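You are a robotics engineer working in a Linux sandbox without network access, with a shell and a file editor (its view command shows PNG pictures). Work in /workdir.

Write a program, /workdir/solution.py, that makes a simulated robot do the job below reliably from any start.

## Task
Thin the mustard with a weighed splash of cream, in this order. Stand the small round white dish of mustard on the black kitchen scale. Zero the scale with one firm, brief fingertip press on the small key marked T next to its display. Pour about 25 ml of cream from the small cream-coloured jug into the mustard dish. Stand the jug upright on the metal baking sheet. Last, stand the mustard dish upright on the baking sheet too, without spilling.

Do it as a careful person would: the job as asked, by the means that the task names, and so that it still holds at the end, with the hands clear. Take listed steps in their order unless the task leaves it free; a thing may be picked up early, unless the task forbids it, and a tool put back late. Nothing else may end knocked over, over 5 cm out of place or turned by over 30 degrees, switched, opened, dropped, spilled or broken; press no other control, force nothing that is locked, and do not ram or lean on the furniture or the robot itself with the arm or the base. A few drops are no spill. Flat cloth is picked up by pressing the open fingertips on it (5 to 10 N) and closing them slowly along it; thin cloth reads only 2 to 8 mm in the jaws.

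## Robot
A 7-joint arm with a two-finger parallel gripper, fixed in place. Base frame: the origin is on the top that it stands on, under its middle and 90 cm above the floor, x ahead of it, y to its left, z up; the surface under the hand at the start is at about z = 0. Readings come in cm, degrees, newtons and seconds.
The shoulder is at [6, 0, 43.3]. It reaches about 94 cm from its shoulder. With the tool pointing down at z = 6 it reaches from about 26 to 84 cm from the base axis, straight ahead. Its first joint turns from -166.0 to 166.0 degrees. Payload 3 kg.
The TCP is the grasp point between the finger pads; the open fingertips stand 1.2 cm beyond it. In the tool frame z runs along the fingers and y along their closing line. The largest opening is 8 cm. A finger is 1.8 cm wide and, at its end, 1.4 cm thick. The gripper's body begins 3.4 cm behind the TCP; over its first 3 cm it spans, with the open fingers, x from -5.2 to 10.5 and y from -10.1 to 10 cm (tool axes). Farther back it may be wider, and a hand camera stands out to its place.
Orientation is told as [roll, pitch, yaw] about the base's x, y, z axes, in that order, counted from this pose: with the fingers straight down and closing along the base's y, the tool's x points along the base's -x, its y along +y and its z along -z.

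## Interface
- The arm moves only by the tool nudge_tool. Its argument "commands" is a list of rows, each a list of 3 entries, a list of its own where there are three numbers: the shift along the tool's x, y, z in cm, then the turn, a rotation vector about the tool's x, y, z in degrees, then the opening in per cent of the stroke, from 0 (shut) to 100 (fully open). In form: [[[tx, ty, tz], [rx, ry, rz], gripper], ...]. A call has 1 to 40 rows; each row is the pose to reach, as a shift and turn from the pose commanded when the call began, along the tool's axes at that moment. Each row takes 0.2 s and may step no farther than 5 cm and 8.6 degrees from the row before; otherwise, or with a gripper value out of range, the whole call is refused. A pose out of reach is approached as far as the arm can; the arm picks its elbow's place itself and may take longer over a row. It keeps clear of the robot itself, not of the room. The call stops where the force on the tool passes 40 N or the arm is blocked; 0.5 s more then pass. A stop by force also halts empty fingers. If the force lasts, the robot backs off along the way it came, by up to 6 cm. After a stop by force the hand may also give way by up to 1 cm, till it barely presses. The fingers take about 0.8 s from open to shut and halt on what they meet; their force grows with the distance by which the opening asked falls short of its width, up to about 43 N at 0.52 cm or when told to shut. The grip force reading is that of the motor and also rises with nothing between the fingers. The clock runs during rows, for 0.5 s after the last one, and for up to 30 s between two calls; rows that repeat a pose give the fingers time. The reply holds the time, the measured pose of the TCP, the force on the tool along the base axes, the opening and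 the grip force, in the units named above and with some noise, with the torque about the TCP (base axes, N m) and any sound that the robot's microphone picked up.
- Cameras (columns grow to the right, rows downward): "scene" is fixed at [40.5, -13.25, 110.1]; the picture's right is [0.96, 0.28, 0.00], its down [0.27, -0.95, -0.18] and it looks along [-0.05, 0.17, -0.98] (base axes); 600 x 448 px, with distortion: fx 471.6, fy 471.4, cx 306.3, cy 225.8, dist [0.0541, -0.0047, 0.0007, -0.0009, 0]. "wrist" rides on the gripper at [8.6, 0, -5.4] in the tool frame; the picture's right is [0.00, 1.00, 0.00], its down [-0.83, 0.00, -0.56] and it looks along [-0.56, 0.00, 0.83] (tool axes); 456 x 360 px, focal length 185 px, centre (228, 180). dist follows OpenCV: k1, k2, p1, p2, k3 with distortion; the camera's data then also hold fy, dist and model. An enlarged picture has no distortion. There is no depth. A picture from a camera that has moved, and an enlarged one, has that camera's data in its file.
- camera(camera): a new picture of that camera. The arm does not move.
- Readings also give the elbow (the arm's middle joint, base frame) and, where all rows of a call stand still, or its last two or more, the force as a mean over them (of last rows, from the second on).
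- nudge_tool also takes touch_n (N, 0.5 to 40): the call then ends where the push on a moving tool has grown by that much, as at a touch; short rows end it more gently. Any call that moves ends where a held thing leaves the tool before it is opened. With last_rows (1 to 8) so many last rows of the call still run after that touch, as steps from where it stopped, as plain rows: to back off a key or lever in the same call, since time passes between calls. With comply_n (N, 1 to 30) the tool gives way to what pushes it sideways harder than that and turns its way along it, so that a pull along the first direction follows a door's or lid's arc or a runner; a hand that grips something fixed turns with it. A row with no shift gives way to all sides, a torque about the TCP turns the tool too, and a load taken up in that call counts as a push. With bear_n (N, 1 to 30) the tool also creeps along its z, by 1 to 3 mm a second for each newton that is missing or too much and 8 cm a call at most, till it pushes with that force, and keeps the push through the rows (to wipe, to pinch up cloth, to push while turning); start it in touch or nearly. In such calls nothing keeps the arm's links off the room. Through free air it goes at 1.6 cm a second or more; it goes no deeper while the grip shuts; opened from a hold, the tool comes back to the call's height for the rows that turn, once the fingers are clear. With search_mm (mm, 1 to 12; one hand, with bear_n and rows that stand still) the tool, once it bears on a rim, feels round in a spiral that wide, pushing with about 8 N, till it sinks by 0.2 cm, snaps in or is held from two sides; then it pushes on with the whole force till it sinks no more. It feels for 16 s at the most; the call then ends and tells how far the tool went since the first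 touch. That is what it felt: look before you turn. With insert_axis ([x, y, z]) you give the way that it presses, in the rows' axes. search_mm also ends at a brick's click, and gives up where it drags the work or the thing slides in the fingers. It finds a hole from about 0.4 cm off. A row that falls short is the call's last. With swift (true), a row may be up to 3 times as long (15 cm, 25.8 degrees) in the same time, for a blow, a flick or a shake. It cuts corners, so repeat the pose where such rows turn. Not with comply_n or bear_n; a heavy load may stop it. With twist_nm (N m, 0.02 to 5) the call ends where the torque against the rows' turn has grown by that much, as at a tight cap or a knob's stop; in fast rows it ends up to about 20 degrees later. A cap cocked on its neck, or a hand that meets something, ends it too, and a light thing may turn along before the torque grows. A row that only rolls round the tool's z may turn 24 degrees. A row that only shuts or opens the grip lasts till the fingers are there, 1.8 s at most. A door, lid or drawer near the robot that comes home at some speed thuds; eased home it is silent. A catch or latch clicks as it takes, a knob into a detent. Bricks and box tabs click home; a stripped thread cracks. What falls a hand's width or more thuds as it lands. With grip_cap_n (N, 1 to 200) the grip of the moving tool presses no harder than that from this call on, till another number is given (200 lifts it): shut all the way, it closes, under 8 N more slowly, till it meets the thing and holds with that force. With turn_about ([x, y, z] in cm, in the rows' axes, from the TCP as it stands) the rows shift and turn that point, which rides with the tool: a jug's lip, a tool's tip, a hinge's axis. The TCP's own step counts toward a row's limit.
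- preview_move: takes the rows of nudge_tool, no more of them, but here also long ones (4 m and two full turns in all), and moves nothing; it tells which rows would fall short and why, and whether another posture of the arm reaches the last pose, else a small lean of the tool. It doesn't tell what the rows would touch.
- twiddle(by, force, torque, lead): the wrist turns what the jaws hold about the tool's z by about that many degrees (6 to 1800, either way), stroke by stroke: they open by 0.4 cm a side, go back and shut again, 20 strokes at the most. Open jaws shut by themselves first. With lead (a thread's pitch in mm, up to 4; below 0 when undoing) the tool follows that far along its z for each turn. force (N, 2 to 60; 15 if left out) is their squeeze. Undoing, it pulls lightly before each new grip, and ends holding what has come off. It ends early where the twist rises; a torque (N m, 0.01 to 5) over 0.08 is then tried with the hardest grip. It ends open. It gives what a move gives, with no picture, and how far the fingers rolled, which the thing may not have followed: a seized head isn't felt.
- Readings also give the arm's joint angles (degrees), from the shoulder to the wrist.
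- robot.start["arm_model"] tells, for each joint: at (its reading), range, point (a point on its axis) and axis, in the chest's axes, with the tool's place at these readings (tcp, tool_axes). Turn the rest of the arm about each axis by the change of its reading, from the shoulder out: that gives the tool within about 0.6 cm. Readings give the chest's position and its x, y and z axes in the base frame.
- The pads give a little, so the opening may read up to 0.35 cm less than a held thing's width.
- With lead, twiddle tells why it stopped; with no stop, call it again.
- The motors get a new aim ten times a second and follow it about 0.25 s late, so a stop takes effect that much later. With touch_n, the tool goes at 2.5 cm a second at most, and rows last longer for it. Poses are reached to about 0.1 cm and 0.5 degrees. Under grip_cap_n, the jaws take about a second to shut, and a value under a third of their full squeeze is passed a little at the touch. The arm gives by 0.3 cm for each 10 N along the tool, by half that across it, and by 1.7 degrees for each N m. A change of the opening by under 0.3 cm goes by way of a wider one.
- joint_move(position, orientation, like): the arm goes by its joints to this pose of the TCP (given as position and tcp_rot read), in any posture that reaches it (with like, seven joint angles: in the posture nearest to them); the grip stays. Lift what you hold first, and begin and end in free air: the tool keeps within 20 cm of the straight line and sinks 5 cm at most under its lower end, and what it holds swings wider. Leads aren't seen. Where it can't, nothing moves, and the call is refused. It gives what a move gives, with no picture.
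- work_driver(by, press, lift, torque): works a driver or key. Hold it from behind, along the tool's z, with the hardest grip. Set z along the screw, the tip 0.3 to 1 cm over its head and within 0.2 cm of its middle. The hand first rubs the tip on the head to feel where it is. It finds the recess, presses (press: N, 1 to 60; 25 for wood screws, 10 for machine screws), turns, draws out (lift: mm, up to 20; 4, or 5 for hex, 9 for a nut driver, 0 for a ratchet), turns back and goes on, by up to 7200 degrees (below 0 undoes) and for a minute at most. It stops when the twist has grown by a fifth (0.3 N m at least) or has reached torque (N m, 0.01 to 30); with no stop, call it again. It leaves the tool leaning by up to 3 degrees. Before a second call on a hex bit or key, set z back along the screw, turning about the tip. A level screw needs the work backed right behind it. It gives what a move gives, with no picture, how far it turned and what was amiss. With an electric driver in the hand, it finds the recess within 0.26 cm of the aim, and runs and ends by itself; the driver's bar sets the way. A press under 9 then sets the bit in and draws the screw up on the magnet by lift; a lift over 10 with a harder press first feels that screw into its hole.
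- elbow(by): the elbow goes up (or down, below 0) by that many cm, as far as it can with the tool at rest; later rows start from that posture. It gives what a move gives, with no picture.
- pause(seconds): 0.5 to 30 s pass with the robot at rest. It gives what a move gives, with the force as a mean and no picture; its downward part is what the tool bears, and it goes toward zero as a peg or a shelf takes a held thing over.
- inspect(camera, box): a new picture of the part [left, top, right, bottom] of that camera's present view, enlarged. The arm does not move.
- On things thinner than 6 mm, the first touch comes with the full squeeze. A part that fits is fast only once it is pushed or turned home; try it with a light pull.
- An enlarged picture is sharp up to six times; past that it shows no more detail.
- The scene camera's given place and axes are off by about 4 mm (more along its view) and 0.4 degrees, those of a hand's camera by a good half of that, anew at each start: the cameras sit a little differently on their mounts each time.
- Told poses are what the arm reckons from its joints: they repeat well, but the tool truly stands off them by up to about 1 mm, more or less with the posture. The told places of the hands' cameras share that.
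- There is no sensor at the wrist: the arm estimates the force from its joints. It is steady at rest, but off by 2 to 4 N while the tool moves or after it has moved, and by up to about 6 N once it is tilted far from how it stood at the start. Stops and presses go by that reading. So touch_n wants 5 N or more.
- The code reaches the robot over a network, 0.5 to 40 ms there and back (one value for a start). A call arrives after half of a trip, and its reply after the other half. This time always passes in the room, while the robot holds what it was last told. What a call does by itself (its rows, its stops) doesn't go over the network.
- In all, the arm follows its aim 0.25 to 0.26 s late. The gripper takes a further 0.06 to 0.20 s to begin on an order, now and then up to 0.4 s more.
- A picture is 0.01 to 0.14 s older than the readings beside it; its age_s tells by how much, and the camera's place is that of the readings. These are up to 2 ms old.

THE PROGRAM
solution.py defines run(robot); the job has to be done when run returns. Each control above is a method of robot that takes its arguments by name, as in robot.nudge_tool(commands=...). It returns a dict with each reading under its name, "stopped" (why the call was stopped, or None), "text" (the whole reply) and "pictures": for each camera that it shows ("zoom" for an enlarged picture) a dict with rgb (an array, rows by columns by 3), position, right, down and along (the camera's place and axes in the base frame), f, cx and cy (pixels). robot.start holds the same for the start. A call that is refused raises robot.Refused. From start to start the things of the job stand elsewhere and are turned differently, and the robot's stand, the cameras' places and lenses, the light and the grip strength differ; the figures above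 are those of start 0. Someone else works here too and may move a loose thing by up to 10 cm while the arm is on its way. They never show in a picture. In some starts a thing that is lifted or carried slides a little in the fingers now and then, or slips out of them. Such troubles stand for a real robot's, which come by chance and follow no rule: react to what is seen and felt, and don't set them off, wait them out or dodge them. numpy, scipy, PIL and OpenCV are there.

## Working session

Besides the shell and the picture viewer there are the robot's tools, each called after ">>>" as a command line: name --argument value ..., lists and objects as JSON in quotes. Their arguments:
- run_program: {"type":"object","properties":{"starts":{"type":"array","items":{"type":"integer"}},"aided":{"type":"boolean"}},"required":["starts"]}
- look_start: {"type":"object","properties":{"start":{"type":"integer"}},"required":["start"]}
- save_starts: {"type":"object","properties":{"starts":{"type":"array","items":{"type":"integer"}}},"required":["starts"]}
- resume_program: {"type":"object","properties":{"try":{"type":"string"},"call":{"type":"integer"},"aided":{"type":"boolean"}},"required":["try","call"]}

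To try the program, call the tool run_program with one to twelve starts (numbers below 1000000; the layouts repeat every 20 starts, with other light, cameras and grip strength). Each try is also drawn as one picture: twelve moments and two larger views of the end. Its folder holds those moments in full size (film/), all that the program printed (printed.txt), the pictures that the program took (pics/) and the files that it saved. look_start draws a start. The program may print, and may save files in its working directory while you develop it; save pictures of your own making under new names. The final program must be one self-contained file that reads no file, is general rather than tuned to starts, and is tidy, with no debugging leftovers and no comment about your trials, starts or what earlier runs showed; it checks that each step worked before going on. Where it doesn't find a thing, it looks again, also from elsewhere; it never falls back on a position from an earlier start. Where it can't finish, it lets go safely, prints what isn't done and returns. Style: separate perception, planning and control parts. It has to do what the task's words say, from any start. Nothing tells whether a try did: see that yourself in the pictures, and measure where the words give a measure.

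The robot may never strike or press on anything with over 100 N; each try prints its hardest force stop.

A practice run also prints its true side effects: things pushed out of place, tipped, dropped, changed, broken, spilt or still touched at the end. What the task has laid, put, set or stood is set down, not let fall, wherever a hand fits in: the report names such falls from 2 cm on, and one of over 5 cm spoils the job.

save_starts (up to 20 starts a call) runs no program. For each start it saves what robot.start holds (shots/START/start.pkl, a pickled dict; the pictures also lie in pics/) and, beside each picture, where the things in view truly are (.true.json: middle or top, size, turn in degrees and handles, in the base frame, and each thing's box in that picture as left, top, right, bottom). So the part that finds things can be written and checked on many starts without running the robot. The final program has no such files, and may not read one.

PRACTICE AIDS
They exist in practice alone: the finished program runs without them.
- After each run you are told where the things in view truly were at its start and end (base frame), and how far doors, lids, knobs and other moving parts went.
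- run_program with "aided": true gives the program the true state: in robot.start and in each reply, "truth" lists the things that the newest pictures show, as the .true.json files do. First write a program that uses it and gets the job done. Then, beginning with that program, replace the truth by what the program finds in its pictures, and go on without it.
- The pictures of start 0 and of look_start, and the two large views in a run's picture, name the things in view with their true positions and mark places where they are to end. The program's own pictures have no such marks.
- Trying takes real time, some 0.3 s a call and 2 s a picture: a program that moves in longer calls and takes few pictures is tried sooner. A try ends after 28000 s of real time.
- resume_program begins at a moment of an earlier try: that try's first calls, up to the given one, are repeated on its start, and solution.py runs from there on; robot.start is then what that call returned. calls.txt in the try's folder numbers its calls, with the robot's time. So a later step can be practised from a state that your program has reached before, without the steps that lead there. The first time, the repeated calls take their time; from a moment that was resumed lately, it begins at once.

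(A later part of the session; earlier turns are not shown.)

```bash
cd /workdir; cat dev/p0_head.py; cat dev/p4_control.py
```

```text
"""Thin the mustard with a weighed splash of cream.

The file has four parts: the shapes of the things, perception (pictures in, poses and weights out),
planning (grasps, places and routes) and control (the arm, and the job's steps with their checks).
Lengths are in cm, angles in degrees and places in the base frame, unless a name says otherwise.
"""
from contextlib import suppress
from dataclasses import dataclass, replace
from functools import cached_property
from itertools import product

import cv2
import numpy as np
from scipy.spatial.transform import Rotation

UP = np.array([0.0, 0.0, 1.0])
FLAT = np.array([1.0, 1.0, 0.0])


def heading(angle):
    """The level unit vector(s) at this angle from the base's x axis."""
    a = np.radians(angle)
    return np.stack([np.cos(a), np.sin(a), np.zeros_like(a)], -1)


def bearing(vector):
    return np.degrees(np.arctan2(vector[..., 1], vector[..., 0]))


def span(vector):
    """The level length of the vector(s)."""
    return np.hypot(vector[..., 0], vector[..., 1])


def wrap(angle):
    return (angle + 180.0) % 360.0 - 180.0


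def turned(yaw, pitch=0.0):
    """Rotation(s) that dip the x axis by pitch and then swing it round the vertical by yaw."""
    yaw, pitch = np.broadcast_arrays(np.radians(yaw), np.radians(pitch))
    cy, sy, cp, sp = np.cos(yaw), np.sin(yaw), np.cos(pitch), np.sin(pitch)
    rows = [[cy * cp, -sy, cy * sp], [sy * cp, cy, sy * sp], [-sp, np.zeros_like(sp), cp]]
    return np.stack([np.stack(row, -1) for row in rows], -2)


@dataclass(frozen=True, eq=False)
class Pose:
    """A frame: its origin p, its yaw and its pitch. Calling it carries its own points over into the outer frame."""
    p: np.ndarray
    yaw: float = 0.0
    pitch: float = 0.0

    @cached_property
    def axes(self):
        return turned(self.yaw, self.pitch)

    def __call__(self, points):
        return np.asarray(points) @ self.axes.T + self.p

    def own(self, points):
        """Points of the outer frame, told in this one."""
        return (np.asarray(points) - self.p) @ self.axes

    def shifted(self, by):
        return Pose(self.p + by, self.yaw, self.pitch)


# ---------------------------------------------------------------------------------------------------------------------
# Control. Any step that goes amiss raises Trouble; the job then frees the hand, looks again and takes up what is left.
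# ---------------------------------------------------------------------------------------------------------------------

# Paces: top speeds in cm/s and degrees/s.
BRISK, STEADY, GENTLE, CREEP = (22.0, 38.0), (12.0, 30.0), (6.0, 15.0), (1.6, 5.0)
ROW_TIME, ROWS_PER_CALL = 0.2, 40
TOOL_AXES = np.diag([-1.0, 1.0, -1.0])  # the robot's tool frame within the hand's frame used here

CREAM_GRAMS, CREAM_SLACK = 25, 2        # cream weighs about 1 g per ml
GRAMS_PER_DEGREE = 5.0                  # what more tilt yields once the cream runs
SAFE_TILT, DRY_TILT, STEEPEST_TILT = 46.0, 56.0, 88.0
EMPTY = 0.15                            # shut jaws that read less hold nothing
MOST_TROUBLES = 12


class Trouble(Exception):
    """A step did not go as planned."""


class DeadEnd(Exception):
    """The job can't be finished."""


class Arm:
    """Moves the hand through poses, and checks that it got there."""

    def __init__(self, robot):
        self.robot, self.grip = robot, 100.0
        self.take(robot.start)

    def take(self, reply):
        self.reply, self.width, self.joints = reply, reply["gripper_width"], reply["joint angles"]
        self.axes = Rotation.from_euler("xyz", reply["tcp_rot"], degrees=True).as_matrix()
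        position, x, y = np.array(reply["position"], float), self.axes[:, 0], self.axes[:, 1]
        rough_yaw = bearing(position - SHOULDER) - self.joints[6]
        yaw = rough_yaw + wrap(bearing(y) - 90.0 - rough_yaw)
        self.pose = Pose(position, yaw, np.degrees(np.arctan2(-x[2], x @ heading(yaw))))

    def nudge(self, poses, **guards):
        """One call with a row for each pose; tells whether it was stopped."""
        tool = self.axes @ TOOL_AXES
        rows = [[((pose.p - self.pose.p) @ tool).tolist(),
                 Rotation.from_matrix(tool.T @ pose.axes @ TOOL_AXES).as_rotvec(degrees=True).tolist(), self.grip]
                for pose in poses]
        self.take(self.robot.nudge_tool(commands=rows, **guards))
        return bool(self.reply["stopped"])

    def glide(self, poses, pace, **guards):
        """Go through the poses with an eased start and end; tells whether the arm was stopped on the way."""
        knots = np.array([[*pose.p, pose.yaw, pose.pitch] for pose in [self.pose, *poses]])
        steps = np.diff(knots, axis=0)
        shifts, turns = np.linalg.norm(steps[:, :3], axis=1), np.linalg.norm(steps[:, 3:], axis=1)
        times = np.maximum(shifts / pace[0], turns / pace[1])
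        clock = np.r_[0.0, np.cumsum(times + 1e-6)]
        t = np.r_[np.linspace(0.0, 1.0, int(1.5 * clock[-1] / ROW_TIME) + 2)[1:], 1.0]
        eased = np.stack([np.interp(t * t * (3 - 2 * t) * clock[-1], clock, column) for column in knots.T], -1)
        rows = [Pose(values[:3], *values[3:]) for values in eased]
        return any(self.nudge(rows[k:k + ROWS_PER_CALL], **guards) for k in range(0, len(rows), ROWS_PER_CALL))

    def move(self, poses, pace, **guards):
        if self.glide(poses, pace, **guards):
            raise Trouble(self.reply["stopped"])
        goal = poses[-1]
        if np.linalg.norm(goal.p - self.pose.p) > 0.8 or np.abs(goal.axes - self.pose.axes).max() > 0.06:
            raise Trouble("the arm fell short of its aim")

    def set_grip(self, opening):
        self.grip = opening
        self.take(self.robot.nudge_tool(commands=[[[0.0] * 3, [0.0] * 3, opening]]))

    def pause(self, seconds):
        self.take(self.robot.pause(seconds=seconds))

    def rise(self, height=HOVER):
        if self.pose.p[2] < height - 0.5:
            self.glide([hovering(self.pose, height)], STEADY)

    def travel(self, goal, opening):
        """Take the empty hand to a pose above the things."""
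        self.rise()
        self.grip = opening
        self.move(plan_travel(self.pose, goal), BRISK)

    def soar(self, goal):
        """Take the open hand to a pose high above the table, and get the arm out of any twisted posture on the way."""
        if abs(self.joints[4]) > 90.0:
            self.rise(30.0)
            self.straighten(goal)
        self.travel(goal, 100.0)
        if abs(self.joints[2]) > 35.0 or abs(self.joints[4]) > 60.0:
            self.straighten(goal)

    def straighten(self, goal):
        """Go to a pose by the joints, to end with the elbow up and the wrist straight."""
        upright = [float(bearing(goal.p - SHOULDER)), 10.0, 0.0, 130.0, 0.0, 60.0, 0.0]
        orientation = Rotation.from_matrix(goal.axes).as_euler("xyz", degrees=True)
        with suppress(self.robot.Refused):
            self.take(self.robot.joint_move(position=goal.p.tolist(), orientation=orientation.tolist(), like=upright))


class Camera:
    """Takes views with the wrist camera, with the hand masked out and the camera's place corrected."""

    def __init__(self, robot, arm):
        self.robot, self.arm = robot, arm
        self.offset, self.trust = np.zeros(3), 0.5
        self.first_view, self.first_hand = self.view_of(robot.start["pictures"]["wrist"]), arm.pose

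    def view_of(self, picture, hulls=()):
        hand = self.arm.pose
        if self.arm.width > 7.5:
            offset, score = camera_offset(picture, hand, self.arm.width)
            if score > self.trust:
                self.offset, self.trust = offset, score
        return View(picture, hand.axes @ self.offset, [hand(hull) for hull in Hand(self.arm.width).hulls] + list(hulls))

    def view(self, hulls=()):
        return self.view_of(self.robot.camera(camera="wrist")["pictures"]["wrist"], hulls)

    def close_up(self, point, radius, hulls=()):
        """An enlarged view of what lies round a point, or None if the point is out of the picture."""
        corners = self.first_view.pixels(self.first_hand(self.arm.pose.own(point + ring(radius, 0.0))))
        size = self.first_view.rgb.shape[1::-1]
        if np.any(corners.mean(0) < 0) or np.any(corners.mean(0) > size):
            return None
        frame = np.clip([corners.min(0), corners.max(0)], 0, size).astype(int).ravel().tolist()
        return self.view_of(self.robot.inspect(camera="wrist", box=frame)["pictures"]["zoom"], hulls)


class Worker:
    """The skills that the job is made of: looking, picking, carrying, setting down and reading the scale."""

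    def __init__(self, robot):
        self.arm = Arm(robot)
        self.camera = Camera(robot, self.arm)
        self.scene = Scene()
        self.hold = None
        self.doubted = set()

    @property
    def load(self):
        """The pose of the held thing."""
        return self.hold.thing_at(self.arm.pose)

    def load_hulls(self):
        return [self.load(hull) for hull in self.hold.shape.hulls] if self.hold else []

    def find(self, view, shape, around, reach):
        """A thing's match in a view; a vessel is taken to stand on whatever lies beneath it."""
        support = self.scene.under if shape in PINCHES else (lambda point: point * FLAT)
        match = locate(view, shape, support(around), reach)
        if match and abs(support(match.pose.p)[2] - match.pose.p[2]) > 0.1:
            match = locate(view, shape, support(match.pose.p), 3.0)
        return match

    def look_down(self, spot, height):
        self.arm.soar(lookout(spot, height))
        return self.camera.view()

    def survey(self):
        """Look over the whole table, from further places too while a thing is missing."""
        earlier, scores, views = dict(self.scene.poses), {}, []
        for spot in SEARCH_SPOTS:
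            views.append(self.look_down(spot, 52.0))
            for shape in THINGS:
                match = self.find(views[-1], shape, spot, 50.0)
                if match and match.score > scores.get(shape, 0.0):
                    known = shape in earlier and span(earlier[shape].p - match.pose.p) < 1.0
                    self.scene.poses[shape], scores[shape] = earlier[shape] if known else match.pose, match.score
            if len(views) > 1 and len(scores) == len(THINGS):
                break
        self.scene.poses = {shape: self.scene.poses[shape] for shape in scores}
        for view in views:
            self.scene.note_cover(*table_cover(view, GROUND, self.scene.hulls()))
        missing = [shape for shape in THINGS if shape not in scores]
        if missing:
            raise DeadEnd("found no upright " + " and no ".join(shape.name for shape in missing))

    def observe(self, *wanted):
        """Look down on these things to learn just where they are, and note any other thing in view that has moved."""
        view = self.look_down(self.scene.poses[wanted[0]].p, 38.0)
        for shape in THINGS:
            before = self.scene.poses[shape].p
            match = self.find(view, shape, before, 14.0)
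            if match and (shape in wanted or match.score > 0.6 and span(match.pose.p - before) > 2.0):
                self.scene.poses[shape] = match.pose
            elif shape in wanted:
                raise Trouble(f"the {shape.name} is not where it was")
        self.scene.note_cover(*table_cover(view, GROUND, self.scene.hulls()))

    def doubt(self, shape):
        """Break off to look whether a thing has been moved, unless that was done for it before."""
        if shape not in self.doubted:
            self.doubted.add(shape)
            self.scene.distrust_around(shape)
            raise Trouble(f"the {shape.name} may have been moved")

    def approach(self, shape):
        """Hover over a thing, ready to come down. Tells the hold to take, and the thing's pose as seen from there."""
        for _ in range(2):
            hold, expected = plan_grasp(self.scene, shape)
            self.arm.travel(hovering(hold.hand_at(expected)), PINCHES[shape].opening)
            view = self.camera.view()
            pose = close_pose(view, shape, expected, shape.least_close_score)
            if pose:
                return hold, pose
            if shape is DISH:
                self.scene.poses[DISH] = perched_pose(view, expected)
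        raise Trouble(f"the {shape.name} is not where it was")

    def pick(self, shape):
        self.observe(shape)
        hold, pose = self.approach(shape)
        hand = hold.hand_at(pose)
        self.arm.move([hovering(hand)], GENTLE)
        self.arm.move([hand], GENTLE, touch_n=9.0)
        self.arm.set_grip(0.0)
        thinnest, thickest = PINCHES[shape].widths
        if not thinnest < self.arm.width < thickest:
            self.arm.set_grip(PINCHES[shape].opening)
            raise Trouble(f"the fingers missed the {shape.name}")
        self.hold = Hold.between(shape, self.arm.pose, gripped_pose(self.camera.view(), shape, pose))
        del self.scene.poses[shape]

    def check_hold(self):
        """See whether the thing is still in the fingers, and how it hangs there."""
        shape, hand, expected = self.hold.shape, self.arm.pose, self.load
        if self.arm.width < EMPTY:
            raise Trouble(f"the {shape.name} slipped out of the fingers")
        pose = held_pose(self.camera.view(), shape, expected, hand(Hand.pivot))
        if pose is None:
            self.hold = replace(self.hold, unseen=self.hold.unseen + 1)
        else:
            moved = np.linalg.norm(pose.p - expected.p) > 0.3 or abs(pose.pitch - expected.pitch) > 2.5
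            self.hold = Hold.between(shape, hand, pose if moved else expected)

    def move_load(self, poses, pace, most_looseness=np.inf):
        self.arm.move([self.hold.hand_at(pose) for pose in poses], pace)
        self.check_hold()
        if self.hold.looseness > most_looseness:
            raise Trouble(f"the {self.hold.shape.name} has slid in the fingers")

    def carry(self, goal, most_looseness=np.inf):
        """Bring the held thing over the goal, leg by leg. On the last leg, a slide is put up with."""
        legs = plan_route(self.scene, self.hold, self.hold.place_under(self.load), goal)
        for leg in legs:
            pace, limit = GENTLE if leg is legs[0] else STEADY, np.inf if leg in (legs[0], legs[-1]) else most_looseness
            self.move_load([self.hold.hanging(place) for place in leg], pace, limit)

    def lower(self, goal):
        """Creep down with the held thing upright, to a little under the goal; tells whether it met something."""
        depth = max(0.8, goal.p[2] - self.load.p[2] + 1.0)
        return self.arm.glide([self.hold.hand_at(goal.shifted(-depth * UP))], CREEP, touch_n=6.0)

    def set_down(self, goal):
        """Level the held thing just over the goal, lower it till it is felt and seen to stand, and let go."""
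        self.move_load([goal.shifted(1.2 * UP)], GENTLE)
        for _ in range(4):
            touched = self.lower(goal)
            self.check_hold()
            if touched and abs(self.load.pitch) < 6.0:
                if self.load.p[2] > goal.p[2] + 0.8:
                    raise Trouble(f"something lies under the {self.hold.shape.name}")
                return self.release()
        raise Trouble(f"the {self.hold.shape.name} would not stand")

    def release(self):
        self.scene.poses[self.hold.shape] = Pose(self.scene.under(self.load.p), self.load.yaw)
        self.arm.set_grip(PINCHES[self.hold.shape].opening)
        self.hold = None
        self.arm.rise()

    def stand_on(self, support, most_looseness=np.inf):
        """Stand the held thing on the scale or the sheet, and look whether it is there."""
        shape = self.hold.shape
        goal = plan_place(self.scene, self.hold, self.load, self.scene.spots_on(support, shape))
        self.carry(goal, most_looseness)
        if not still_there(self.camera.view(self.load_hulls()), support, self.scene.poses[support]):
            self.doubt(support)
        self.set_down(goal)
        self.observe(support, shape)
        if not self.scene.stands_on(shape, support):
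            raise Trouble(f"the {shape.name} is not on the {support.name}")

    def free_hand(self):
        """Set down whatever is in the fingers, on bare table if that can be done, and else right where it is."""
        spots = self.scene.bare_spots(self.arm.pose.p)
        if self.hold and self.arm.width > EMPTY and len(spots):
            with suppress(Trouble, self.arm.robot.Refused):
                goal = plan_place(self.scene, self.hold, self.load, spots)
                self.carry(goal)
                self.set_down(goal)
        if self.hold and self.arm.width > EMPTY:
            below = Pose(self.scene.under(self.load.p) - 2.5 * UP, self.load.yaw)
            self.arm.glide([self.hold.hand_at(below)], GENTLE, touch_n=6.0)
            self.release()
        self.hold = None
        self.arm.rise()

    def display_view(self):
        return self.camera.close_up(self.scene.poses[SCALE](SCALE.display.middle), 4.5, self.load_hulls())

    def read_scale(self):
        """The grams on the display a moment from now; None if it can't be read from here."""
        for _ in range(3):
            self.arm.pause(0.8)
            view = self.display_view()
            grams = read_display(view, self.scene.poses[SCALE]) if view else None
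            if grams is not None:
                return grams
        return None

    def weigh(self):
        """The grams on the display once it has settled, or None."""
        before, grams = np.inf, self.read_scale()
        for _ in range(6):
            if grams not in (None, before):
                before, grams = grams, self.read_scale()
        return grams


class Job(Worker):
    """The steps of the job. Each starts from what has been seen, so it can be taken up again after a trouble."""

    def __init__(self, robot):
        super().__init__(robot)
        self.pressed, self.zeroed, self.cream = False, False, 0
        self.blind_pours = 0

    @property
    def poured(self):
        return self.cream >= CREAM_GRAMS - CREAM_SLACK

    def steps_left(self):
        poured, stands_on = self.poured, self.scene.stands_on
        steps = [("stand the mustard dish on the scale", self.dish_to_scale, poured or stands_on(DISH, SCALE)),
                 ("zero the scale", self.zero_scale, self.zeroed),
                 ("pour the cream", self.pour_cream, poured),
                 ("stand the jug on the baking sheet", self.jug_to_sheet, poured and stands_on(JUG, SHEET)),
                 ("stand the dish on the baking sheet", self.dish_to_sheet, poured and stands_on(DISH, SHEET))]
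        return [(words, step) for words, step, done in steps if not done]

    def dish_to_scale(self):
        self.pick(DISH)
        self.stand_on(SCALE, 1.0)

    def weigh_over_key(self, presses):
        """The first of these pressing poses from above which the display can be read, and what it shows."""
        for hand in presses:
            self.arm.travel(hovering(hand), 0.0)
            grams = self.weigh()
            if grams is not None:
                return hand, grams
        raise Trouble("the display can't be read")

    def press_key(self):
        """One firm, brief press from where the hand hovers, aimed by a close look at the display beside the key."""
        hand = pressing(display_pose(self.display_view(), self.scene.poses[SCALE]), self.arm.pose.yaw)
        self.arm.move([hand.shifted(0.8 * UP)], GENTLE, touch_n=9.0)
        heights = 0.5, 0.2, -0.1, -0.4, -0.7, -1.0, 0.3, 1.8
        self.arm.nudge([hand.shifted(height * UP) for height in heights], touch_n=6.0, last_rows=2)
        self.pressed = True

    def zero_scale(self):
        presses = plan_presses(self.scene)
        hand, grams = self.weigh_over_key(presses)
        if grams == 0 and not self.pressed:
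            self.doubt(DISH)
        if grams != 0 or not self.pressed:
            self.press_key()
            _, grams = self.weigh_over_key(presses[presses.index(hand):])
        if grams != 0:
            raise Trouble(f"the scale shows {grams} g after the press")
        self.zeroed = True

    def pour_cream(self):
        self.pick(JUG)
        pours = plan_pours(self.scene)
        waiting, yaw = pours[self.blind_pours % len(pours)]
        self.carry(waiting, 1.0)
        dish = close_pose(self.camera.view(self.load_hulls()), DISH, Pose(self.scene.poses[DISH].p, yaw), 0.5)
        if dish is None:
            self.scene.distrust_around(SCALE)
            raise Trouble(f"the {DISH.name} is not where it was")
        self.move_load([pouring(dish, self.hold.droop)], STEADY, 1.0)
        try:
            for tilt in (max(30.0, self.hold.droop), SAFE_TILT, DRY_TILT):
                self.tilt_jug(dish, tilt, 1.4)
            self.meter(dish)
            self.tilt_jug(dish, SAFE_TILT)
            self.cream = self.weigh() or self.cream
        finally:
            if self.arm.width > EMPTY:
                self.tilt_jug(dish, self.hold.droop)
        if not self.poured:
            raise Trouble(f"only {self.cream} g of cream is in the dish")

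    def tilt_jug(self, dish, tilt, most_looseness=np.inf):
        tilts = np.linspace(self.load.pitch, tilt, 12)[1:]
        self.move_load([pouring(dish, between) for between in tilts], GENTLE, most_looseness)

    def meter(self, dish):
        """Tilt the jug a little further whenever the scale stands still, till the cream is in."""
        tilt = DRY_TILT
        while self.cream < CREAM_GRAMS - 1:
            grams = self.read_scale()
            if grams is None:
                self.blind_pours += 1
                raise Trouble("the display can't be read")
            if grams < -CREAM_SLACK:
                raise Trouble("the dish is off the scale")
            if tilt > STEEPEST_TILT:
                raise DeadEnd("no more cream comes out of the jug")
            if grams == self.cream:
                tilt += np.clip(0.7 * (CREAM_GRAMS - grams) / GRAMS_PER_DEGREE, 0.3, 2.0)
                self.arm.move([self.hold.hand_at(pouring(dish, tilt))], CREEP)
            self.cream = grams

    def jug_to_sheet(self):
        if self.hold is None:
            self.pick(JUG)
        self.stand_on(SHEET)

    def dish_to_sheet(self):
        self.pick(DISH)
        self.stand_on(SHEET)
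        self.observe(SHEET, DISH, JUG)

    def finish(self):
        """Work through the steps, with a fresh look at the table after each trouble. Tells what stopped it."""
        hitch = None
        for _ in range(MOST_TROUBLES):
            try:
                self.free_hand()
                self.survey()
                while self.steps_left():
                    self.steps_left()[0][1]()
                return None
            except (Trouble, self.arm.robot.Refused) as trouble:
                hitch = trouble
            except DeadEnd as dead_end:
                return dead_end
        return hitch


def run(robot):
    job = Job(robot)
    hitch = job.finish()
    if hitch is None:
        print(f"Done: {job.cream} g of cream is in the mustard; the jug and the dish stand on the baking sheet.")
        return
    with suppress(robot.Refused):
        job.free_hand()
    print(f"Stopped, as {hitch}. Not done: " + "; ".join(words for words, _ in job.steps_left()) + ".")
```

```bash
cd /workdir; cat dev/p3_planning.py; cat runs/025_start100/printed.txt
```

```text
# ---------------------------------------------------------------------------------------------------------------------
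# Planning. A height map of the table rates grasps, places and routes.
# ---------------------------------------------------------------------------------------------------------------------

HOVER = 13.5          # with the TCP this high, the empty hand clears everything on the table
CLUTTER_HEIGHT = 6.0  # taken for anything on the table that isn't a thing of the job
EASY_REACH = 36.0     # nearer to the shoulder than this, the arm has to swing its elbow aside
FULL_REACH = 70.0     # farther from it than this, the arm is nearly stretched out
MOST_LEAN = 8.0       # how far the hand leans back to keep a carried thing level
MOST_DROOP = 46.0     # a jug that hangs more askew than this is close to running over

SAG = np.array([-4.0, 0.0, 2.9])  # how the foot of a thing shifts as it tips forward, by the sine of its tilt
GROUND = np.dstack(np.meshgrid(np.arange(-30.0, 101.0), np.arange(-80.0, 91.0), 0.0))
SEARCH_SPOTS = SHOULDER + 38.0 * heading(np.array([35.0, -25.0, 80.0, -70.0, 5.0]))

# The way of the jug's lip: for each tilt, how far it is short of the dish's middle and above the dish's foot.
POUR_TILTS = 0.0, 30.0, 48.0, 56.0, 62.0
POUR_SHORT = 9.2, 4.5, 2.0, 0.8, 0.5
POUR_HEIGHT = 12.5, 10.7, 8.6, 7.4, 6.6
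POUR_TURNS = 58.0, -58.0, 68.0, -68.0  # yaws of the jug against the scale's that keep the display in view


@dataclass(frozen=True)
class Pinch:
    """How a thing is taken and held."""
    points: tuple     # where the TCP may go, in the thing's frame
    lean: float       # how far the hand leans back from it
    opening: float    # to come down with, in per cent
    widths: tuple     # the least and the most that the shut jaws then read
    play: float       # how far the thing may sink in the fingers before it has to be taken anew
    clearance: float  # kept under it while it is carried, as it may sag


# The dish is taken by its wall, just above what is in it. The jug is taken by the top of its handle,
# with a lean that keeps the display in view while pouring.
PINCHES = {DISH: Pinch(((0.0, 4.05, 3.05), (0.0, -4.05, 3.05)), 0.0, 30.0, (0.25, 0.8), 0.45, 2.6),
           JUG: Pinch(((-5.95, 0.0, 8.1),), 4.0, 50.0, (0.95, 1.6), 0.65, 3.0)}


@dataclass(frozen=True)
class Hold:
    """How a thing sits in the fingers."""
    shape: Vessel
    foot: np.ndarray    # in the hand's frame
    swing: float = 0.0  # about the fingers' closing line
    unseen: int = 0     # how many looks in a row have failed to confirm this

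    @classmethod
    def between(cls, shape, hand, thing):
        return cls(shape, hand.own(thing.p), thing.pitch - hand.pitch)

    def thing_at(self, hand):
        return Pose(hand(self.foot), hand.yaw, hand.pitch + self.swing)

    def hand_at(self, thing):
        pitch = thing.pitch - self.swing
        return Pose(thing.p - turned(thing.yaw, pitch) @ self.foot, thing.yaw, pitch)

    @cached_property
    def hand(self):
        """The hand in the thing's frame."""
        return self.hand_at(Pose(np.zeros(3)))

    @property
    def droop(self):
        """The tilt that a thing is left with in the air: levelled after a large swing, it would only swing on."""
        return max(self.swing - MOST_LEAN, 0.0)

    def hanging(self, place):
        """The thing's pose with that tilt, over a place and nowhere lower than it."""
        return Pose(place(np.sin(np.radians(self.droop)) * SAG), place.yaw, self.droop)

    @staticmethod
    def place_under(thing):
        """The place over which a thing hangs."""
        return Pose(Pose(thing.p, thing.yaw)(-np.sin(np.radians(thing.pitch)) * SAG), thing.yaw)

    @cached_property
    def wrist(self):
        return self.hand(25.0 * UP)

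    @cached_property
    def underside(self):
        return np.vstack([self.shape.underside, self.hand(Hand.underside)])

    @property
    def looseness(self):
        """About 0 for a fresh hold, and over 1 once it is so poor that the thing should be taken anew."""
        pinch = PINCHES[self.shape]
        return max((self.hand.p[2] - pinch.points[0][2]) / pinch.play, self.droop / MOST_DROOP, self.unseen / 2.5)


def cells(points):
    """Column and row in GROUND of each point."""
    return np.round(points[..., :2] - GROUND[0, 0, :2]).astype(np.int32)


def looked_up(grids, points):
    column, row = np.moveaxis(np.clip(cells(points), 0, np.array(GROUND.shape[1::-1]) - 1), -1, 0)
    return grids[..., row, column]


def widened(grid, margin):
    return cv2.dilate(grid.astype(np.float32), cv2.getStructuringElement(cv2.MORPH_ELLIPSE, (2 * margin + 1,) * 2))


def height_map(hulls):
    heights = np.zeros(GROUND.shape[:2], np.float32)
    for hull in sorted(hulls, key=lambda hull: hull[:, 2].max()):
        cv2.fillConvexPoly(heights, cv2.convexHull(cells(hull)), float(hull[:, 2].max()))
    return heights


class Terrain:
    """A height map, widened by a narrow, a middling and a broad margin, and the bands along its edges."""

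    def __init__(self, heights):
        self.maps = np.array([widened(heights, margin) for margin in (1, 2, 4)])
        self.edges = widened(heights, 3) + widened(-heights, 3) > 1.0

    def depths(self, points):
        """For each margin and each cloud of points, how deep its deepest point lies in the terrain."""
        return (looked_up(self.maps, points) - points[..., 2]).max(-1)

    def uneven(self, points):
        """Whether a thing that fell at these points would land across an edge."""
        return looked_up(self.edges, points)

    def crowding(self, points):
        return np.array([12.0, 4.0, 1.0]) @ np.clip(self.depths(points), 0.0, 2.0)


class Scene:
    """What has been seen of the table: the poses of the job's things that stand on it, bare wood, and clutter."""

    def __init__(self):
        self.poses = {}
        self.bare = np.zeros(GROUND.shape[:2], bool)
        self.clutter = np.zeros(GROUND.shape[:2], bool)

    def hulls(self, without=None):
        return [PLATFORM] + [pose(hull) for shape, pose in self.poses.items() if shape is not without
                             for hull in shape.hulls]

    def terrain(self, without=None):
        return Terrain(np.maximum(height_map(self.hulls(without)), CLUTTER_HEIGHT * self.clutter))

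    def note_cover(self, seen, wood, clutter):
        covered = height_map(self.hulls()) > 0
        self.bare = np.where(seen, wood, self.bare) & ~covered
        self.clutter = np.where(seen, clutter, self.clutter) & ~covered

    def distrust_around(self, shape):
        """Stop counting on bare wood where this thing may have been moved to."""
        self.bare &= widened(height_map([self.poses[shape](hull) for hull in shape.hulls]), 10) == 0

    def over(self, point, support, margin=0.0):
        """Whether a point lies over the floor of the scale or the sheet, at least margin inside its edge."""
        if support not in self.poses:
            return False
        off_middle = np.abs(self.poses[support].own(point) - support.floor)[:2]
        return bool(np.all(off_middle < support.floor_size / 2 - margin))

    def stands_on(self, shape, support):
        return shape in self.poses and self.over(self.poses[shape].p, support, 3.5)

    def under(self, point):
        """The point beneath this one on which a vessel would stand."""
        floors = [support.floor[2] for support in (SCALE, SHEET) if self.over(point, support)]
        return point * FLAT + UP * max(floors, default=0.0)

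    def spots_on(self, support, shape):
        """Where to stand a thing: on the pan away from the display, or on one half of the sheet, near its middle."""
        if support is SCALE:
            return self.poses[SCALE](SCALE.floor + [[2.0, 0.0, 0.0]])
        spots = self.poses[SHEET](box((-8.0, 8.0), (-3.0, 0.0, 3.0), (SHEET.floor[2],)))
        room = span(spots - self.poses[JUG if shape is DISH else DISH].p)
        return spots[room >= min(14.0, room.max())]

    def bare_spots(self, near):
        """The nearest places on the table that are easy to reach and have room for a thing."""
        reach = span(GROUND - SHOULDER)
        good = (widened(~self.bare, 6) == 0) & (reach > EASY_REACH - 6.0) & (reach < FULL_REACH)
        spots = GROUND[::2, ::2][good[::2, ::2]]
        return spots[np.argsort(span(spots - near))[:60]]


def wound(yaw, point):
    """The same heading, counted so that the wrist can turn to it at this point."""
    middle = bearing(point - SHOULDER) + 45.0
    return middle + wrap(yaw - middle)


def strain(points, yaws):
    """How awkward the arm finds it to have its wrist at these points, with the hand at these yaws."""
    reach, twist = span(points - SHOULDER), yaws - bearing(points - SHOULDER)
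    return (0.4 * np.maximum(EASY_REACH - reach, 0.0) + 0.4 * np.maximum(reach - FULL_REACH, 0.0) +
            0.01 * np.abs(twist) + 0.2 * np.maximum(np.abs(twist - 45.0) - 135.0, 0.0))


def stance_cost(terrain, hold, thing):
    return terrain.crowding(thing(hold.underside)) + strain(thing(hold.wrist), thing.yaw)


def lookout(spot, height):
    """The hand's pose that has its camera at this height, looking at a spot on the table."""
    reach, yaw = span(spot - SHOULDER), bearing(spot - SHOULDER)
    eye_reach = np.clip(reach - 6.0, 30.0, 48.0)
    pitch = Hand.camera_lean - np.degrees(np.arctan2(reach - eye_reach, height))
    return Pose(SHOULDER + eye_reach * heading(yaw) + height * UP - turned(yaw, pitch) @ Hand.camera, yaw, pitch)


def hovering(hand, height=HOVER):
    return Pose(hand.p * FLAT + height * UP, hand.yaw, hand.pitch)


def plan_travel(start, goal):
    """The way of the empty hand between two poses above the things: out from the base, round it, and in again."""
    def polar(pose):
        return np.array([span(pose.p - SHOULDER), pose.p[2], bearing(pose.p - SHOULDER), pose.yaw, pose.pitch])

    def at_least(values, reach, height):
        return np.r_[np.maximum(values[:2], (reach, height)), values[2:]]

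    a, b = polar(start), polar(goal)
    corners = [a, at_least(a, EASY_REACH, 0.0), at_least(a, EASY_REACH, 16.0),
               at_least(b, EASY_REACH, 16.0), at_least(b, EASY_REACH, 0.0), b]
    steps = np.vstack([np.linspace(one, other, 16) for one, other in zip(corners, corners[1:])])
    return [Pose(SHOULDER + reach * heading(side) + z * UP, yaw, pitch) for reach, z, side, yaw, pitch in steps]


def plan_grasp(scene, shape):
    """The hold to take on a thing, and the thing's pose with the yaw that the hand then has.

    The dish may be taken from any side that keeps the fingers' closing line level.
    """
    terrain, pose, pinch = scene.terrain(shape), scene.poses[shape], PINCHES[shape]
    holds = [Hold(shape, -turned(0.0, pinch.lean) @ point, pinch.lean) for point in pinch.points]
    grasps = []
    for hold, turn in product(holds, np.arange(0.0, 360.0, 10.0) if shape is DISH else [0.0]):
        pitch, roll, _ = pose.pitch * heading(turn)
        if abs(roll) < 3.5:
            yaw = wound(pose.yaw + turn, Pose(pose.p, pose.yaw + turn)(hold.wrist))
            grasps.append((hold, Pose(pose.p, yaw, pitch)))
    return min(grasps, key=lambda grasp: stance_cost(terrain, *grasp))


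def plan_place(scene, hold, now, spots):
    """The best pose on one of these spots for a thing that is now in the hand."""
    terrain = scene.terrain()
    places = [Pose(spot, now.yaw + turn) for spot in spots for turn in np.arange(-120.0, 121.0, 15.0)]
    return min(places, key=lambda place: stance_cost(terrain, hold, place) + 0.1 * span(place.p - now.p)
               + 0.012 * abs(place.yaw - now.yaw))


def plan_route(scene, hold, start, goal):
    """The legs along which to carry a thing till it hangs over the goal: straight up, then a low, level curve."""
    terrain = scene.terrain()
    midway = Pose((start.p + goal.p) / 2, bearing(goal.p - start.p))
    t = np.linspace(0.0, 1.0, 41)
    blend = np.stack([(1 - t) ** 2, 2 * t * (1 - t), t ** 2], 1)

    def route(lead, bend, haste):
        places = blend @ [start.p, midway([lead, bend, 0.0]), goal.p] * FLAT
        yaws = start.yaw + (goal.yaw - start.yaw) * (t + haste * t * (1 - t))
        cloud = hold.underside @ turned(yaws).transpose(0, 2, 1) + places[:, None]
        height = max(terrain.depths(cloud)[0].max(), goal.p[2]) + PINCHES[hold.shape].clearance
        cost = (span(np.diff(places, axis=0)) @ (1.0 + 2.0 * terrain.uneven(places[1:])) + 6.0 * height + abs(haste) +
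                3.0 * terrain.crowding(cloud + (height - 1.0) * UP).mean() +
                10.0 * strain(places + turned(yaws) @ hold.wrist, yaws).mean())
        return cost, places + height * UP, yaws

    options = product((-12.0, 0.0, 12.0), np.arange(-42.0, 43.0, 6.0), (-1.0, 0.0, 1.0))
    _, places, yaws = min((route(*option) for option in options), key=lambda rated: rated[0])
    effort = np.cumsum(np.maximum(span(np.diff(places, axis=0)) / 16.0, np.abs(np.diff(yaws)) / 70.0))
    cuts = 1 + np.searchsorted(effort, np.linspace(0.0, effort[-1], int(effort[-1]) + 2)[1:-1])
    legs = np.split(np.arange(len(t)), np.r_[1, cuts + 1])
    return [[Pose(places[k], yaws[k]) for k in leg] for leg in legs if len(leg)]


def pressing(scale, yaw):
    """The pose of the shut hand with its fingertips on the scale's key."""
    point = scale(SCALE.key) + Hand.tip * UP
    return Pose(point, wound(yaw, point))


def plan_presses(scene):
    """The poses from which the key may be pressed, the best first."""
    terrain, scale = scene.terrain(), scene.poses[SCALE]
    hands = [pressing(scale, scale.yaw + turn) for turn in (0.0, 35.0, -35.0, 70.0, -70.0)]
    return sorted(hands, key=lambda hand: terrain.crowding(hand(Hand.underside)) + strain(hand.p, hand.yaw))


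def plan_pours(scene):
    """The ways to pour, those on the side away from the sheet first.

    Each is the pose in which the jug waits beside the scale while the camera sees the dish, and the yaw to pour at.
    """
    scale, pours = scene.poses[SCALE], []
    for turn in POUR_TURNS:
        yaw = wound(scale.yaw + turn, scale.p)
        pours.append((Pose(scale([-3.0, -14.0 * np.sign(turn), 0.0]), yaw - turn), yaw))
    return sorted(pours, key=lambda pour: -span(pour[0].p - scene.poses[SHEET].p))


def pouring(dish, tilt):
    """The jug's pose at this tilt, pouring along the x axis of the dish's pose."""
    lip = dish([-np.interp(tilt, POUR_TILTS, POUR_SHORT), 0.0, np.interp(tilt, POUR_TILTS, POUR_HEIGHT)])
    return Pose(lip - turned(dish.yaw, tilt) @ JUG.lip, dish.yaw, tilt)
trouble: carry stopped in row 7: the held thing left the tool; the commanded pose is now the measured one
trouble: pour_cream the arm fell short of its aim
trouble: carry the arm fell short of its aim
Done: 26 g of cream is in the mustard; the jug and the dish stand on the baking sheet.
```

```bash
cd /workdir; grep -n -i "trouble\|fell short" runs/025_start100/log.txt; awk '/>> pour_cream/{f=1} f' runs/025_start100/log.txt | grep -v "best\|locate\|pic \|camera_offset" | cut -c1-230 | head -90; ls runs/025_start100
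```

```text
57:!! TROUBLE carry stopped in row 7: the held thing left the tool; the commanded pose is now the measured one
217:!! TROUBLE pour_cream the arm fell short of its aim
227:!! TROUBLE carry the arm fell short of its aim
>> pour_cream
>> pick jug
>> observe jug
 116.7 P([27.4, 25.6, 28.3] y50 p39) w7.96 g0 q [29, 1, 22, 140, 0, 78, 0] F [0, 0, 1]  
>> approach jug
      plan_grasp Scene jug -> [H([5.37, 0.0, -8.5] sw4.0 L0.00) P([23.4, 21.1, 0.0] y-28 p0)]
 125.1 P([18.2, 24.1, 13.4] y-28 p-4) w3.95 g0 q [90, 11, -33, 174, -34, -4, 120] F [0, 0, 1]  
      close_pose view jug P([23.4, 21.1, 0.0] y-28 p0) 0.50 -> P([23.4, 21.2, 0.0] y-29 p0)
 126.5 P([18.2, 24.1, 13.4] y-28 p-4) w3.95 g0 q [90, 11, -33, 174, -34, -4, 120] F [0, 0, 2]  
 129.5 P([18.2, 24.0, 8.1] y-28 p-4) w3.95 g0 q [84, 28, -21, 170, -21, -16, 113] F [1, 0, 0]  
 130.7 P([18.2, 24.0, 8.1] y-28 p-4) w1.25 g38 q [84, 28, -21, 170, -21, -16, 113] F [1, 1, 0]  
      gripped_pose view jug P([23.4, 21.2, 0.0] y-29 p0) -> P([23.4, 21.2, 0.0] y-28 p0)
>> carry P([49.9, 30.8, 0.0] y0 p0) 1.00
      plan_route Scene H([5.28, -0.04, -8.49] sw4.0 L0.00) P([23.4, 21.2, 0.0] y-28 p0) P([49.9, 30.8, 0.0] y0 p0) -> [[P([23.4, 21.2, 6.8] y-28 p0)] [14.. P([36.9, 29.0, 6.8] y-18 p0)] [26.. P([49.9, 30.8, 6.8] y0 p0)]]
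 135.4 P([18.2, 24.0, 14.8] y-29 p-4) w1.25 g38 q [37, 22, 43, 156, 117, -21, -11] F [3, 0, -4]  
      held_pose view jug P([23.3, 21.1, 6.7] y-29 p0) [18.36, 23.87, 15.23] -> P([23.4, 21.1, 6.7] y-29 p-0)
 138.9 P([31.2, 30.8, 14.9] y-18 p-4) w1.25 g38 q [25, 36, 38, 128, 128, -33, -58] F [0, -2, -5]  
      held_pose view jug P([36.9, 29.0, 6.8] y-18 p-0) [31.4, 30.77, 15.27] -> P([36.6, 29.0, 6.6] y-18 p1)
   HOLD H([5.01, -0.04, -8.66] sw5.7 L0.03)
 142.4 P([44.1, 30.8, 14.9] y0 p-6) w1.25 g38 q [36, 40, 9, 104, 162, -33, -123] F [-1, 0, -5]  
      held_pose view jug P([49.9, 30.8, 6.8] y0 p-0) [44.24, 30.79, 15.28] -> P([49.9, 30.8, 6.8] y-0 p-1)
      close_pose view mustard dish P([56.7, 16.6, 1.8] y-58 p0) 0.50 -> P([56.9, 16.5, 1.8] y-58 p0)
 144.8 P([44.5, 31.0, 14.2] y-11 p-6) w1.25 g39 q [38, 42, 6, 103, 164, -32, -114] F [1, 0, -4]  
!! TROUBLE pour_cream the arm fell short of its aim
>> free_hand
      plan_place Scene H([5.01, -0.04, -8.66] sw5.7 L0.03) P([50.3, 29.8, 6.1] y-11 p-1) array(60, 3) -> P([50.0, 34.0, 0.0] y-11 p0)
>> carry P([50.0, 34.0, 0.0] y-11 p0)
      plan_route Scene H([5.01, -0.04, -8.66] sw5.7 L0.03) P([50.3, 29.8, 6.2] y-11 p0) P([50.0, 34.0, 0.0] y-11 p0) -> [[P([50.3, 29.8, 4.8] y-11 p0)] [40.. P([50.0, 34.0, 4.8] y-11 p0)]]
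 146.9 P([44.5, 30.9, 12.9] y-11 p-6) w1.25 g38 q [38, 44, 6, 102, 164, -32, -113] F [0, -1, -5]  
      held_pose view jug P([50.3, 29.7, 4.8] y-11 p-0) [44.66, 30.9, 13.34] -> P([50.3, 29.8, 4.9] y-11 p-1)
 149.1 P([44.5, 31.0, 12.9] y-11 p-6) w1.25 g38 q [38, 44, 6, 102, 164, -32, -112] F [0, -1, -6]  
!! TROUBLE carry the arm fell short of its aim
 152.0 P([44.4, 31.0, 8.1] y-11 p-6) w1.25 g38 q [35, 50, 12, 100, 151, -30, -102] F [-1, -1, -4] stopped in row 7: the force on the tool changed by as much as was aske 
>> release
 153.1 P([44.5, 31.0, 8.2] y-11 p-6) w3.95 g0 q [34, 50, 12, 100, 151, -31, -102] F [0, -1, 0]  
 154.7 P([44.4, 30.9, 13.5] y-11 p-6) w3.95 g0 q [38, 43, 7, 102, 163, -33, -113] F [0, -1, 0]  
>> survey
 155.6 P([44.4, 30.9, 13.8] y-11 p-6) w3.95 g0 q [37, 42, 7, 102, 163, -33, -112] F [0, 0, 0]  
 160.2 P([36.4, 21.2, 43.2] y35 p28) w3.95 g0 q [36, -13, -1, 130, 0, 90, 0] F [1, 1, 1]  
 161.1 P([36.4, 21.3, 43.2] y35 p28) w7.96 g0 q [36, -13, -1, 130, 0, 90, 0] F [2, 2, 0]  
 169.7 P([39.5, -15.7, 43.3] y-25 p28) w7.96 g0 q [5, -15, -28, 130, -5, 91, 6] F [-1, 0, -1]  
>> pour_cream
>> pick jug
>> observe jug
 179.5 P([49.8, 29.5, 29.2] y34 p25) w7.96 g0 q [32, 20, 2, 110, -1, 75, 1] F [1, 1, -1]  
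>> approach jug
      plan_grasp Scene jug -> [H([5.37, 0.0, -8.5] sw4.0 L0.00) P([50.1, 29.7, 0.0] y-12 p0)]
 185.5 P([44.2, 30.8, 13.6] y-12 p-4) w3.95 g0 q [49, 25, -8, 139, 1, 14, 52] F [1, 0, -2]  
      close_pose view jug P([50.1, 29.7, 0.0] y-12 p0) 0.50 -> P([50.2, 29.8, 0.0] y-12 p0)
 186.9 P([44.4, 31.0, 13.4] y-12 p-4) w3.95 g0 q [49, 26, -8, 138, 1, 14, 52] F [2, 0, -2]  
 189.9 P([44.4, 31.0, 8.1] y-12 p-4) w3.95 g0 q [46, 35, -6, 135, 2, 8, 51] F [2, 0, 0]  
 191.1 P([44.4, 31.0, 8.1] y-12 p-4) w1.25 g38 q [46, 35, -6, 135, 2, 8, 51] F [2, 0, 0]  
      gripped_pose view jug P([50.2, 29.8, 0.0] y-12 p0) -> P([50.1, 29.8, 0.0] y-12 p0)
>> carry P([49.9, 30.8, 0.0] y0 p0) 1.00
      plan_route Scene H([5.35, -0.01, -8.47] sw3.6 L0.02) P([50.1, 29.8, 0.0] y-12 p0) P([49.9, 30.8, 0.0] y0 p0) -> [[P([50.1, 29.8, 4.8] y-12 p0)] [40.. P([49.9, 30.8, 4.8] y0 p0)]]
 193.3 P([44.3, 30.9, 12.9] y-12 p-4) w1.25 g38 q [47, 26, -7, 138, 2, 13, 51] F [0, 0, -6]  
      held_pose view jug P([50.0, 29.7, 4.8] y-12 p-0) [44.43, 30.89, 13.35] -> P([50.1, 29.8, 4.9] y-12 p-1)
 195.5 P([44.0, 30.8, 12.9] y0 p-4) w1.25 g38 q [45, 26, -5, 139, -2, 12, 42] F [1, 0, -4]  
      held_pose view jug P([49.9, 30.8, 4.8] y0 p-0) [44.16, 30.78, 13.3] -> P([49.9, 30.8, 4.9] y0 p-1)
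      close_pose view mustard dish P([56.7, 16.6, 1.8] y-58 p0) 0.50 -> P([56.9, 16.6, 1.8] y-58 p0)
 200.3 P([46.9, 32.6, 12.6] y-58 p-4) w1.25 g38 q [58, 31, -17, 130, 14, 21, 88] F [0, -1, -3]  
      held_pose view jug P([50.0, 27.6, 4.4] y-58 p0) [47.0, 32.45, 12.98] -> P([50.0, 27.6, 4.5] y-58 p-0)
 204.8 P([49.6, 28.1, 15.7] y-58 p26) w1.25 g38 q [23, 26, 6, 128, 43, 36, 48] F [0, 1, -3]  
      held_pose view jug P([50.2, 27.2, 5.8] y-58 p30) [49.81, 27.79, 16.0] -> P([50.1, 27.2, 5.7] y-58 p30)
 208.2 P([51.4, 25.3, 16.4] y-58 p42) w1.25 g38 q [12, 30, 7, 122, 50, 53, 36] F [-2, 0, -3]  
      held_pose view jug P([50.5, 26.7, 6.5] y-58 p46) [51.67, 24.93, 16.53] -> P([50.5, 26.7, 6.5] y-58 p46)
 210.8 P([52.9, 23.0, 16.1] y-58 p53) w1.25 g38 q [6, 35, 7, 117, 51, 64, 32] F [-1, 0, -3]  
      held_pose view jug P([51.0, 26.0, 6.7] y-58 p56) [53.13, 22.65, 16.22] -> P([51.0, 26.0, 6.6] y-58 p57)
>> meter P([56.9, 16.6, 1.8] y-58 p0)
 212.7 P([52.9, 23.0, 16.2] y-58 p53) w1.25 g38 q [6, 35, 7, 117, 51, 64, 32] F [-1, 0, -3]  
      read_display view P([53.0, 16.8, 0.0] y0 p0) -> 0
 214.3 P([53.0, 22.8, 16.2] y-58 p55) w1.25 g38 q [4, 36, 7, 116, 51, 66, 31] F [0, 1, -3]  
 215.7 P([53.0, 22.8, 16.2] y-58 p55) w1.25 g38 q [4, 36, 7, 116, 51, 66, 31] F [0, 1, -3]  
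      read_display view P([53.0, 16.8, 0.0] y0 p0) -> 0
 217.3 P([53.2, 22.4, 16.1] y-58 p56) w1.25 g38 q [3, 37, 7, 114, 51, 68, 30] F [-1, 0, -2]  
 218.6 P([53.2, 22.4, 16.1] y-58 p56) w1.25 g38 q [3, 37, 7, 114, 51, 68, 30] F [-1, 0, -2]  
      read_display view P([53.0, 16.8, 0.0] y0 p0) -> 0
 220.4 P([53.4, 22.2, 16.2] y-57 p58) w1.25 g38 q [2, 38, 8, 113, 51, 70, 30] F [-2, 0, -2]  
 221.8 P([53.4, 22.2, 16.2] y-57 p58) w1.25 g38 q [2, 38, 8, 113, 51, 70, 30] F [-2, 0, -2]  
      read_display view P([53.0, 16.8, 0.0] y0 p0) -> 0
 223.6 P([53.6, 21.9, 16.3] y-58 p61) w1.25 g38 q [1, 39, 8, 112, 52, 72, 30] F [-1, -1, -1]  
 224.9 P([53.6, 21.9, 16.3] y-58 p61) w1.25 g38 q [1, 39, 8, 112, 52, 72, 30] F [-1, -1, -1]  
      read_display view P([53.0, 16.8, 0.0] y0 p0) -> 6
 226.5 P([53.6, 21.9, 16.3] y-58 p61) w1.25 g38 q [1, 39, 8, 112, 52, 72, 30] F [-1, -1, -1]  
      read_display view P([53.0, 16.8, 0.0] y0 p0) -> 8
 228.1 P([53.6, 21.9, 16.3] y-58 p61) w1.25 g38 q [1, 39, 8, 112, 52, 72, 30] F [-1, -1, -1]  
      read_display view P([53.0, 16.8, 0.0] y0 p0) -> 9
 229.7 P([53.6, 21.9, 16.3] y-58 p61) w1.25 g38 q [1, 39, 8, 112, 52, 72, 30] F [0, -1, -1]  
      read_display view P([53.0, 16.8, 0.0] y0 p0) -> 10
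 231.4 P([53.6, 21.9, 16.3] y-58 p61) w1.25 g38 q [1, 39, 8, 112, 52, 72, 30] F [0, -1, -1]  
calls.txt
film
film.png
log.txt
pics
printed.txt
solution.py
state.pkl
```

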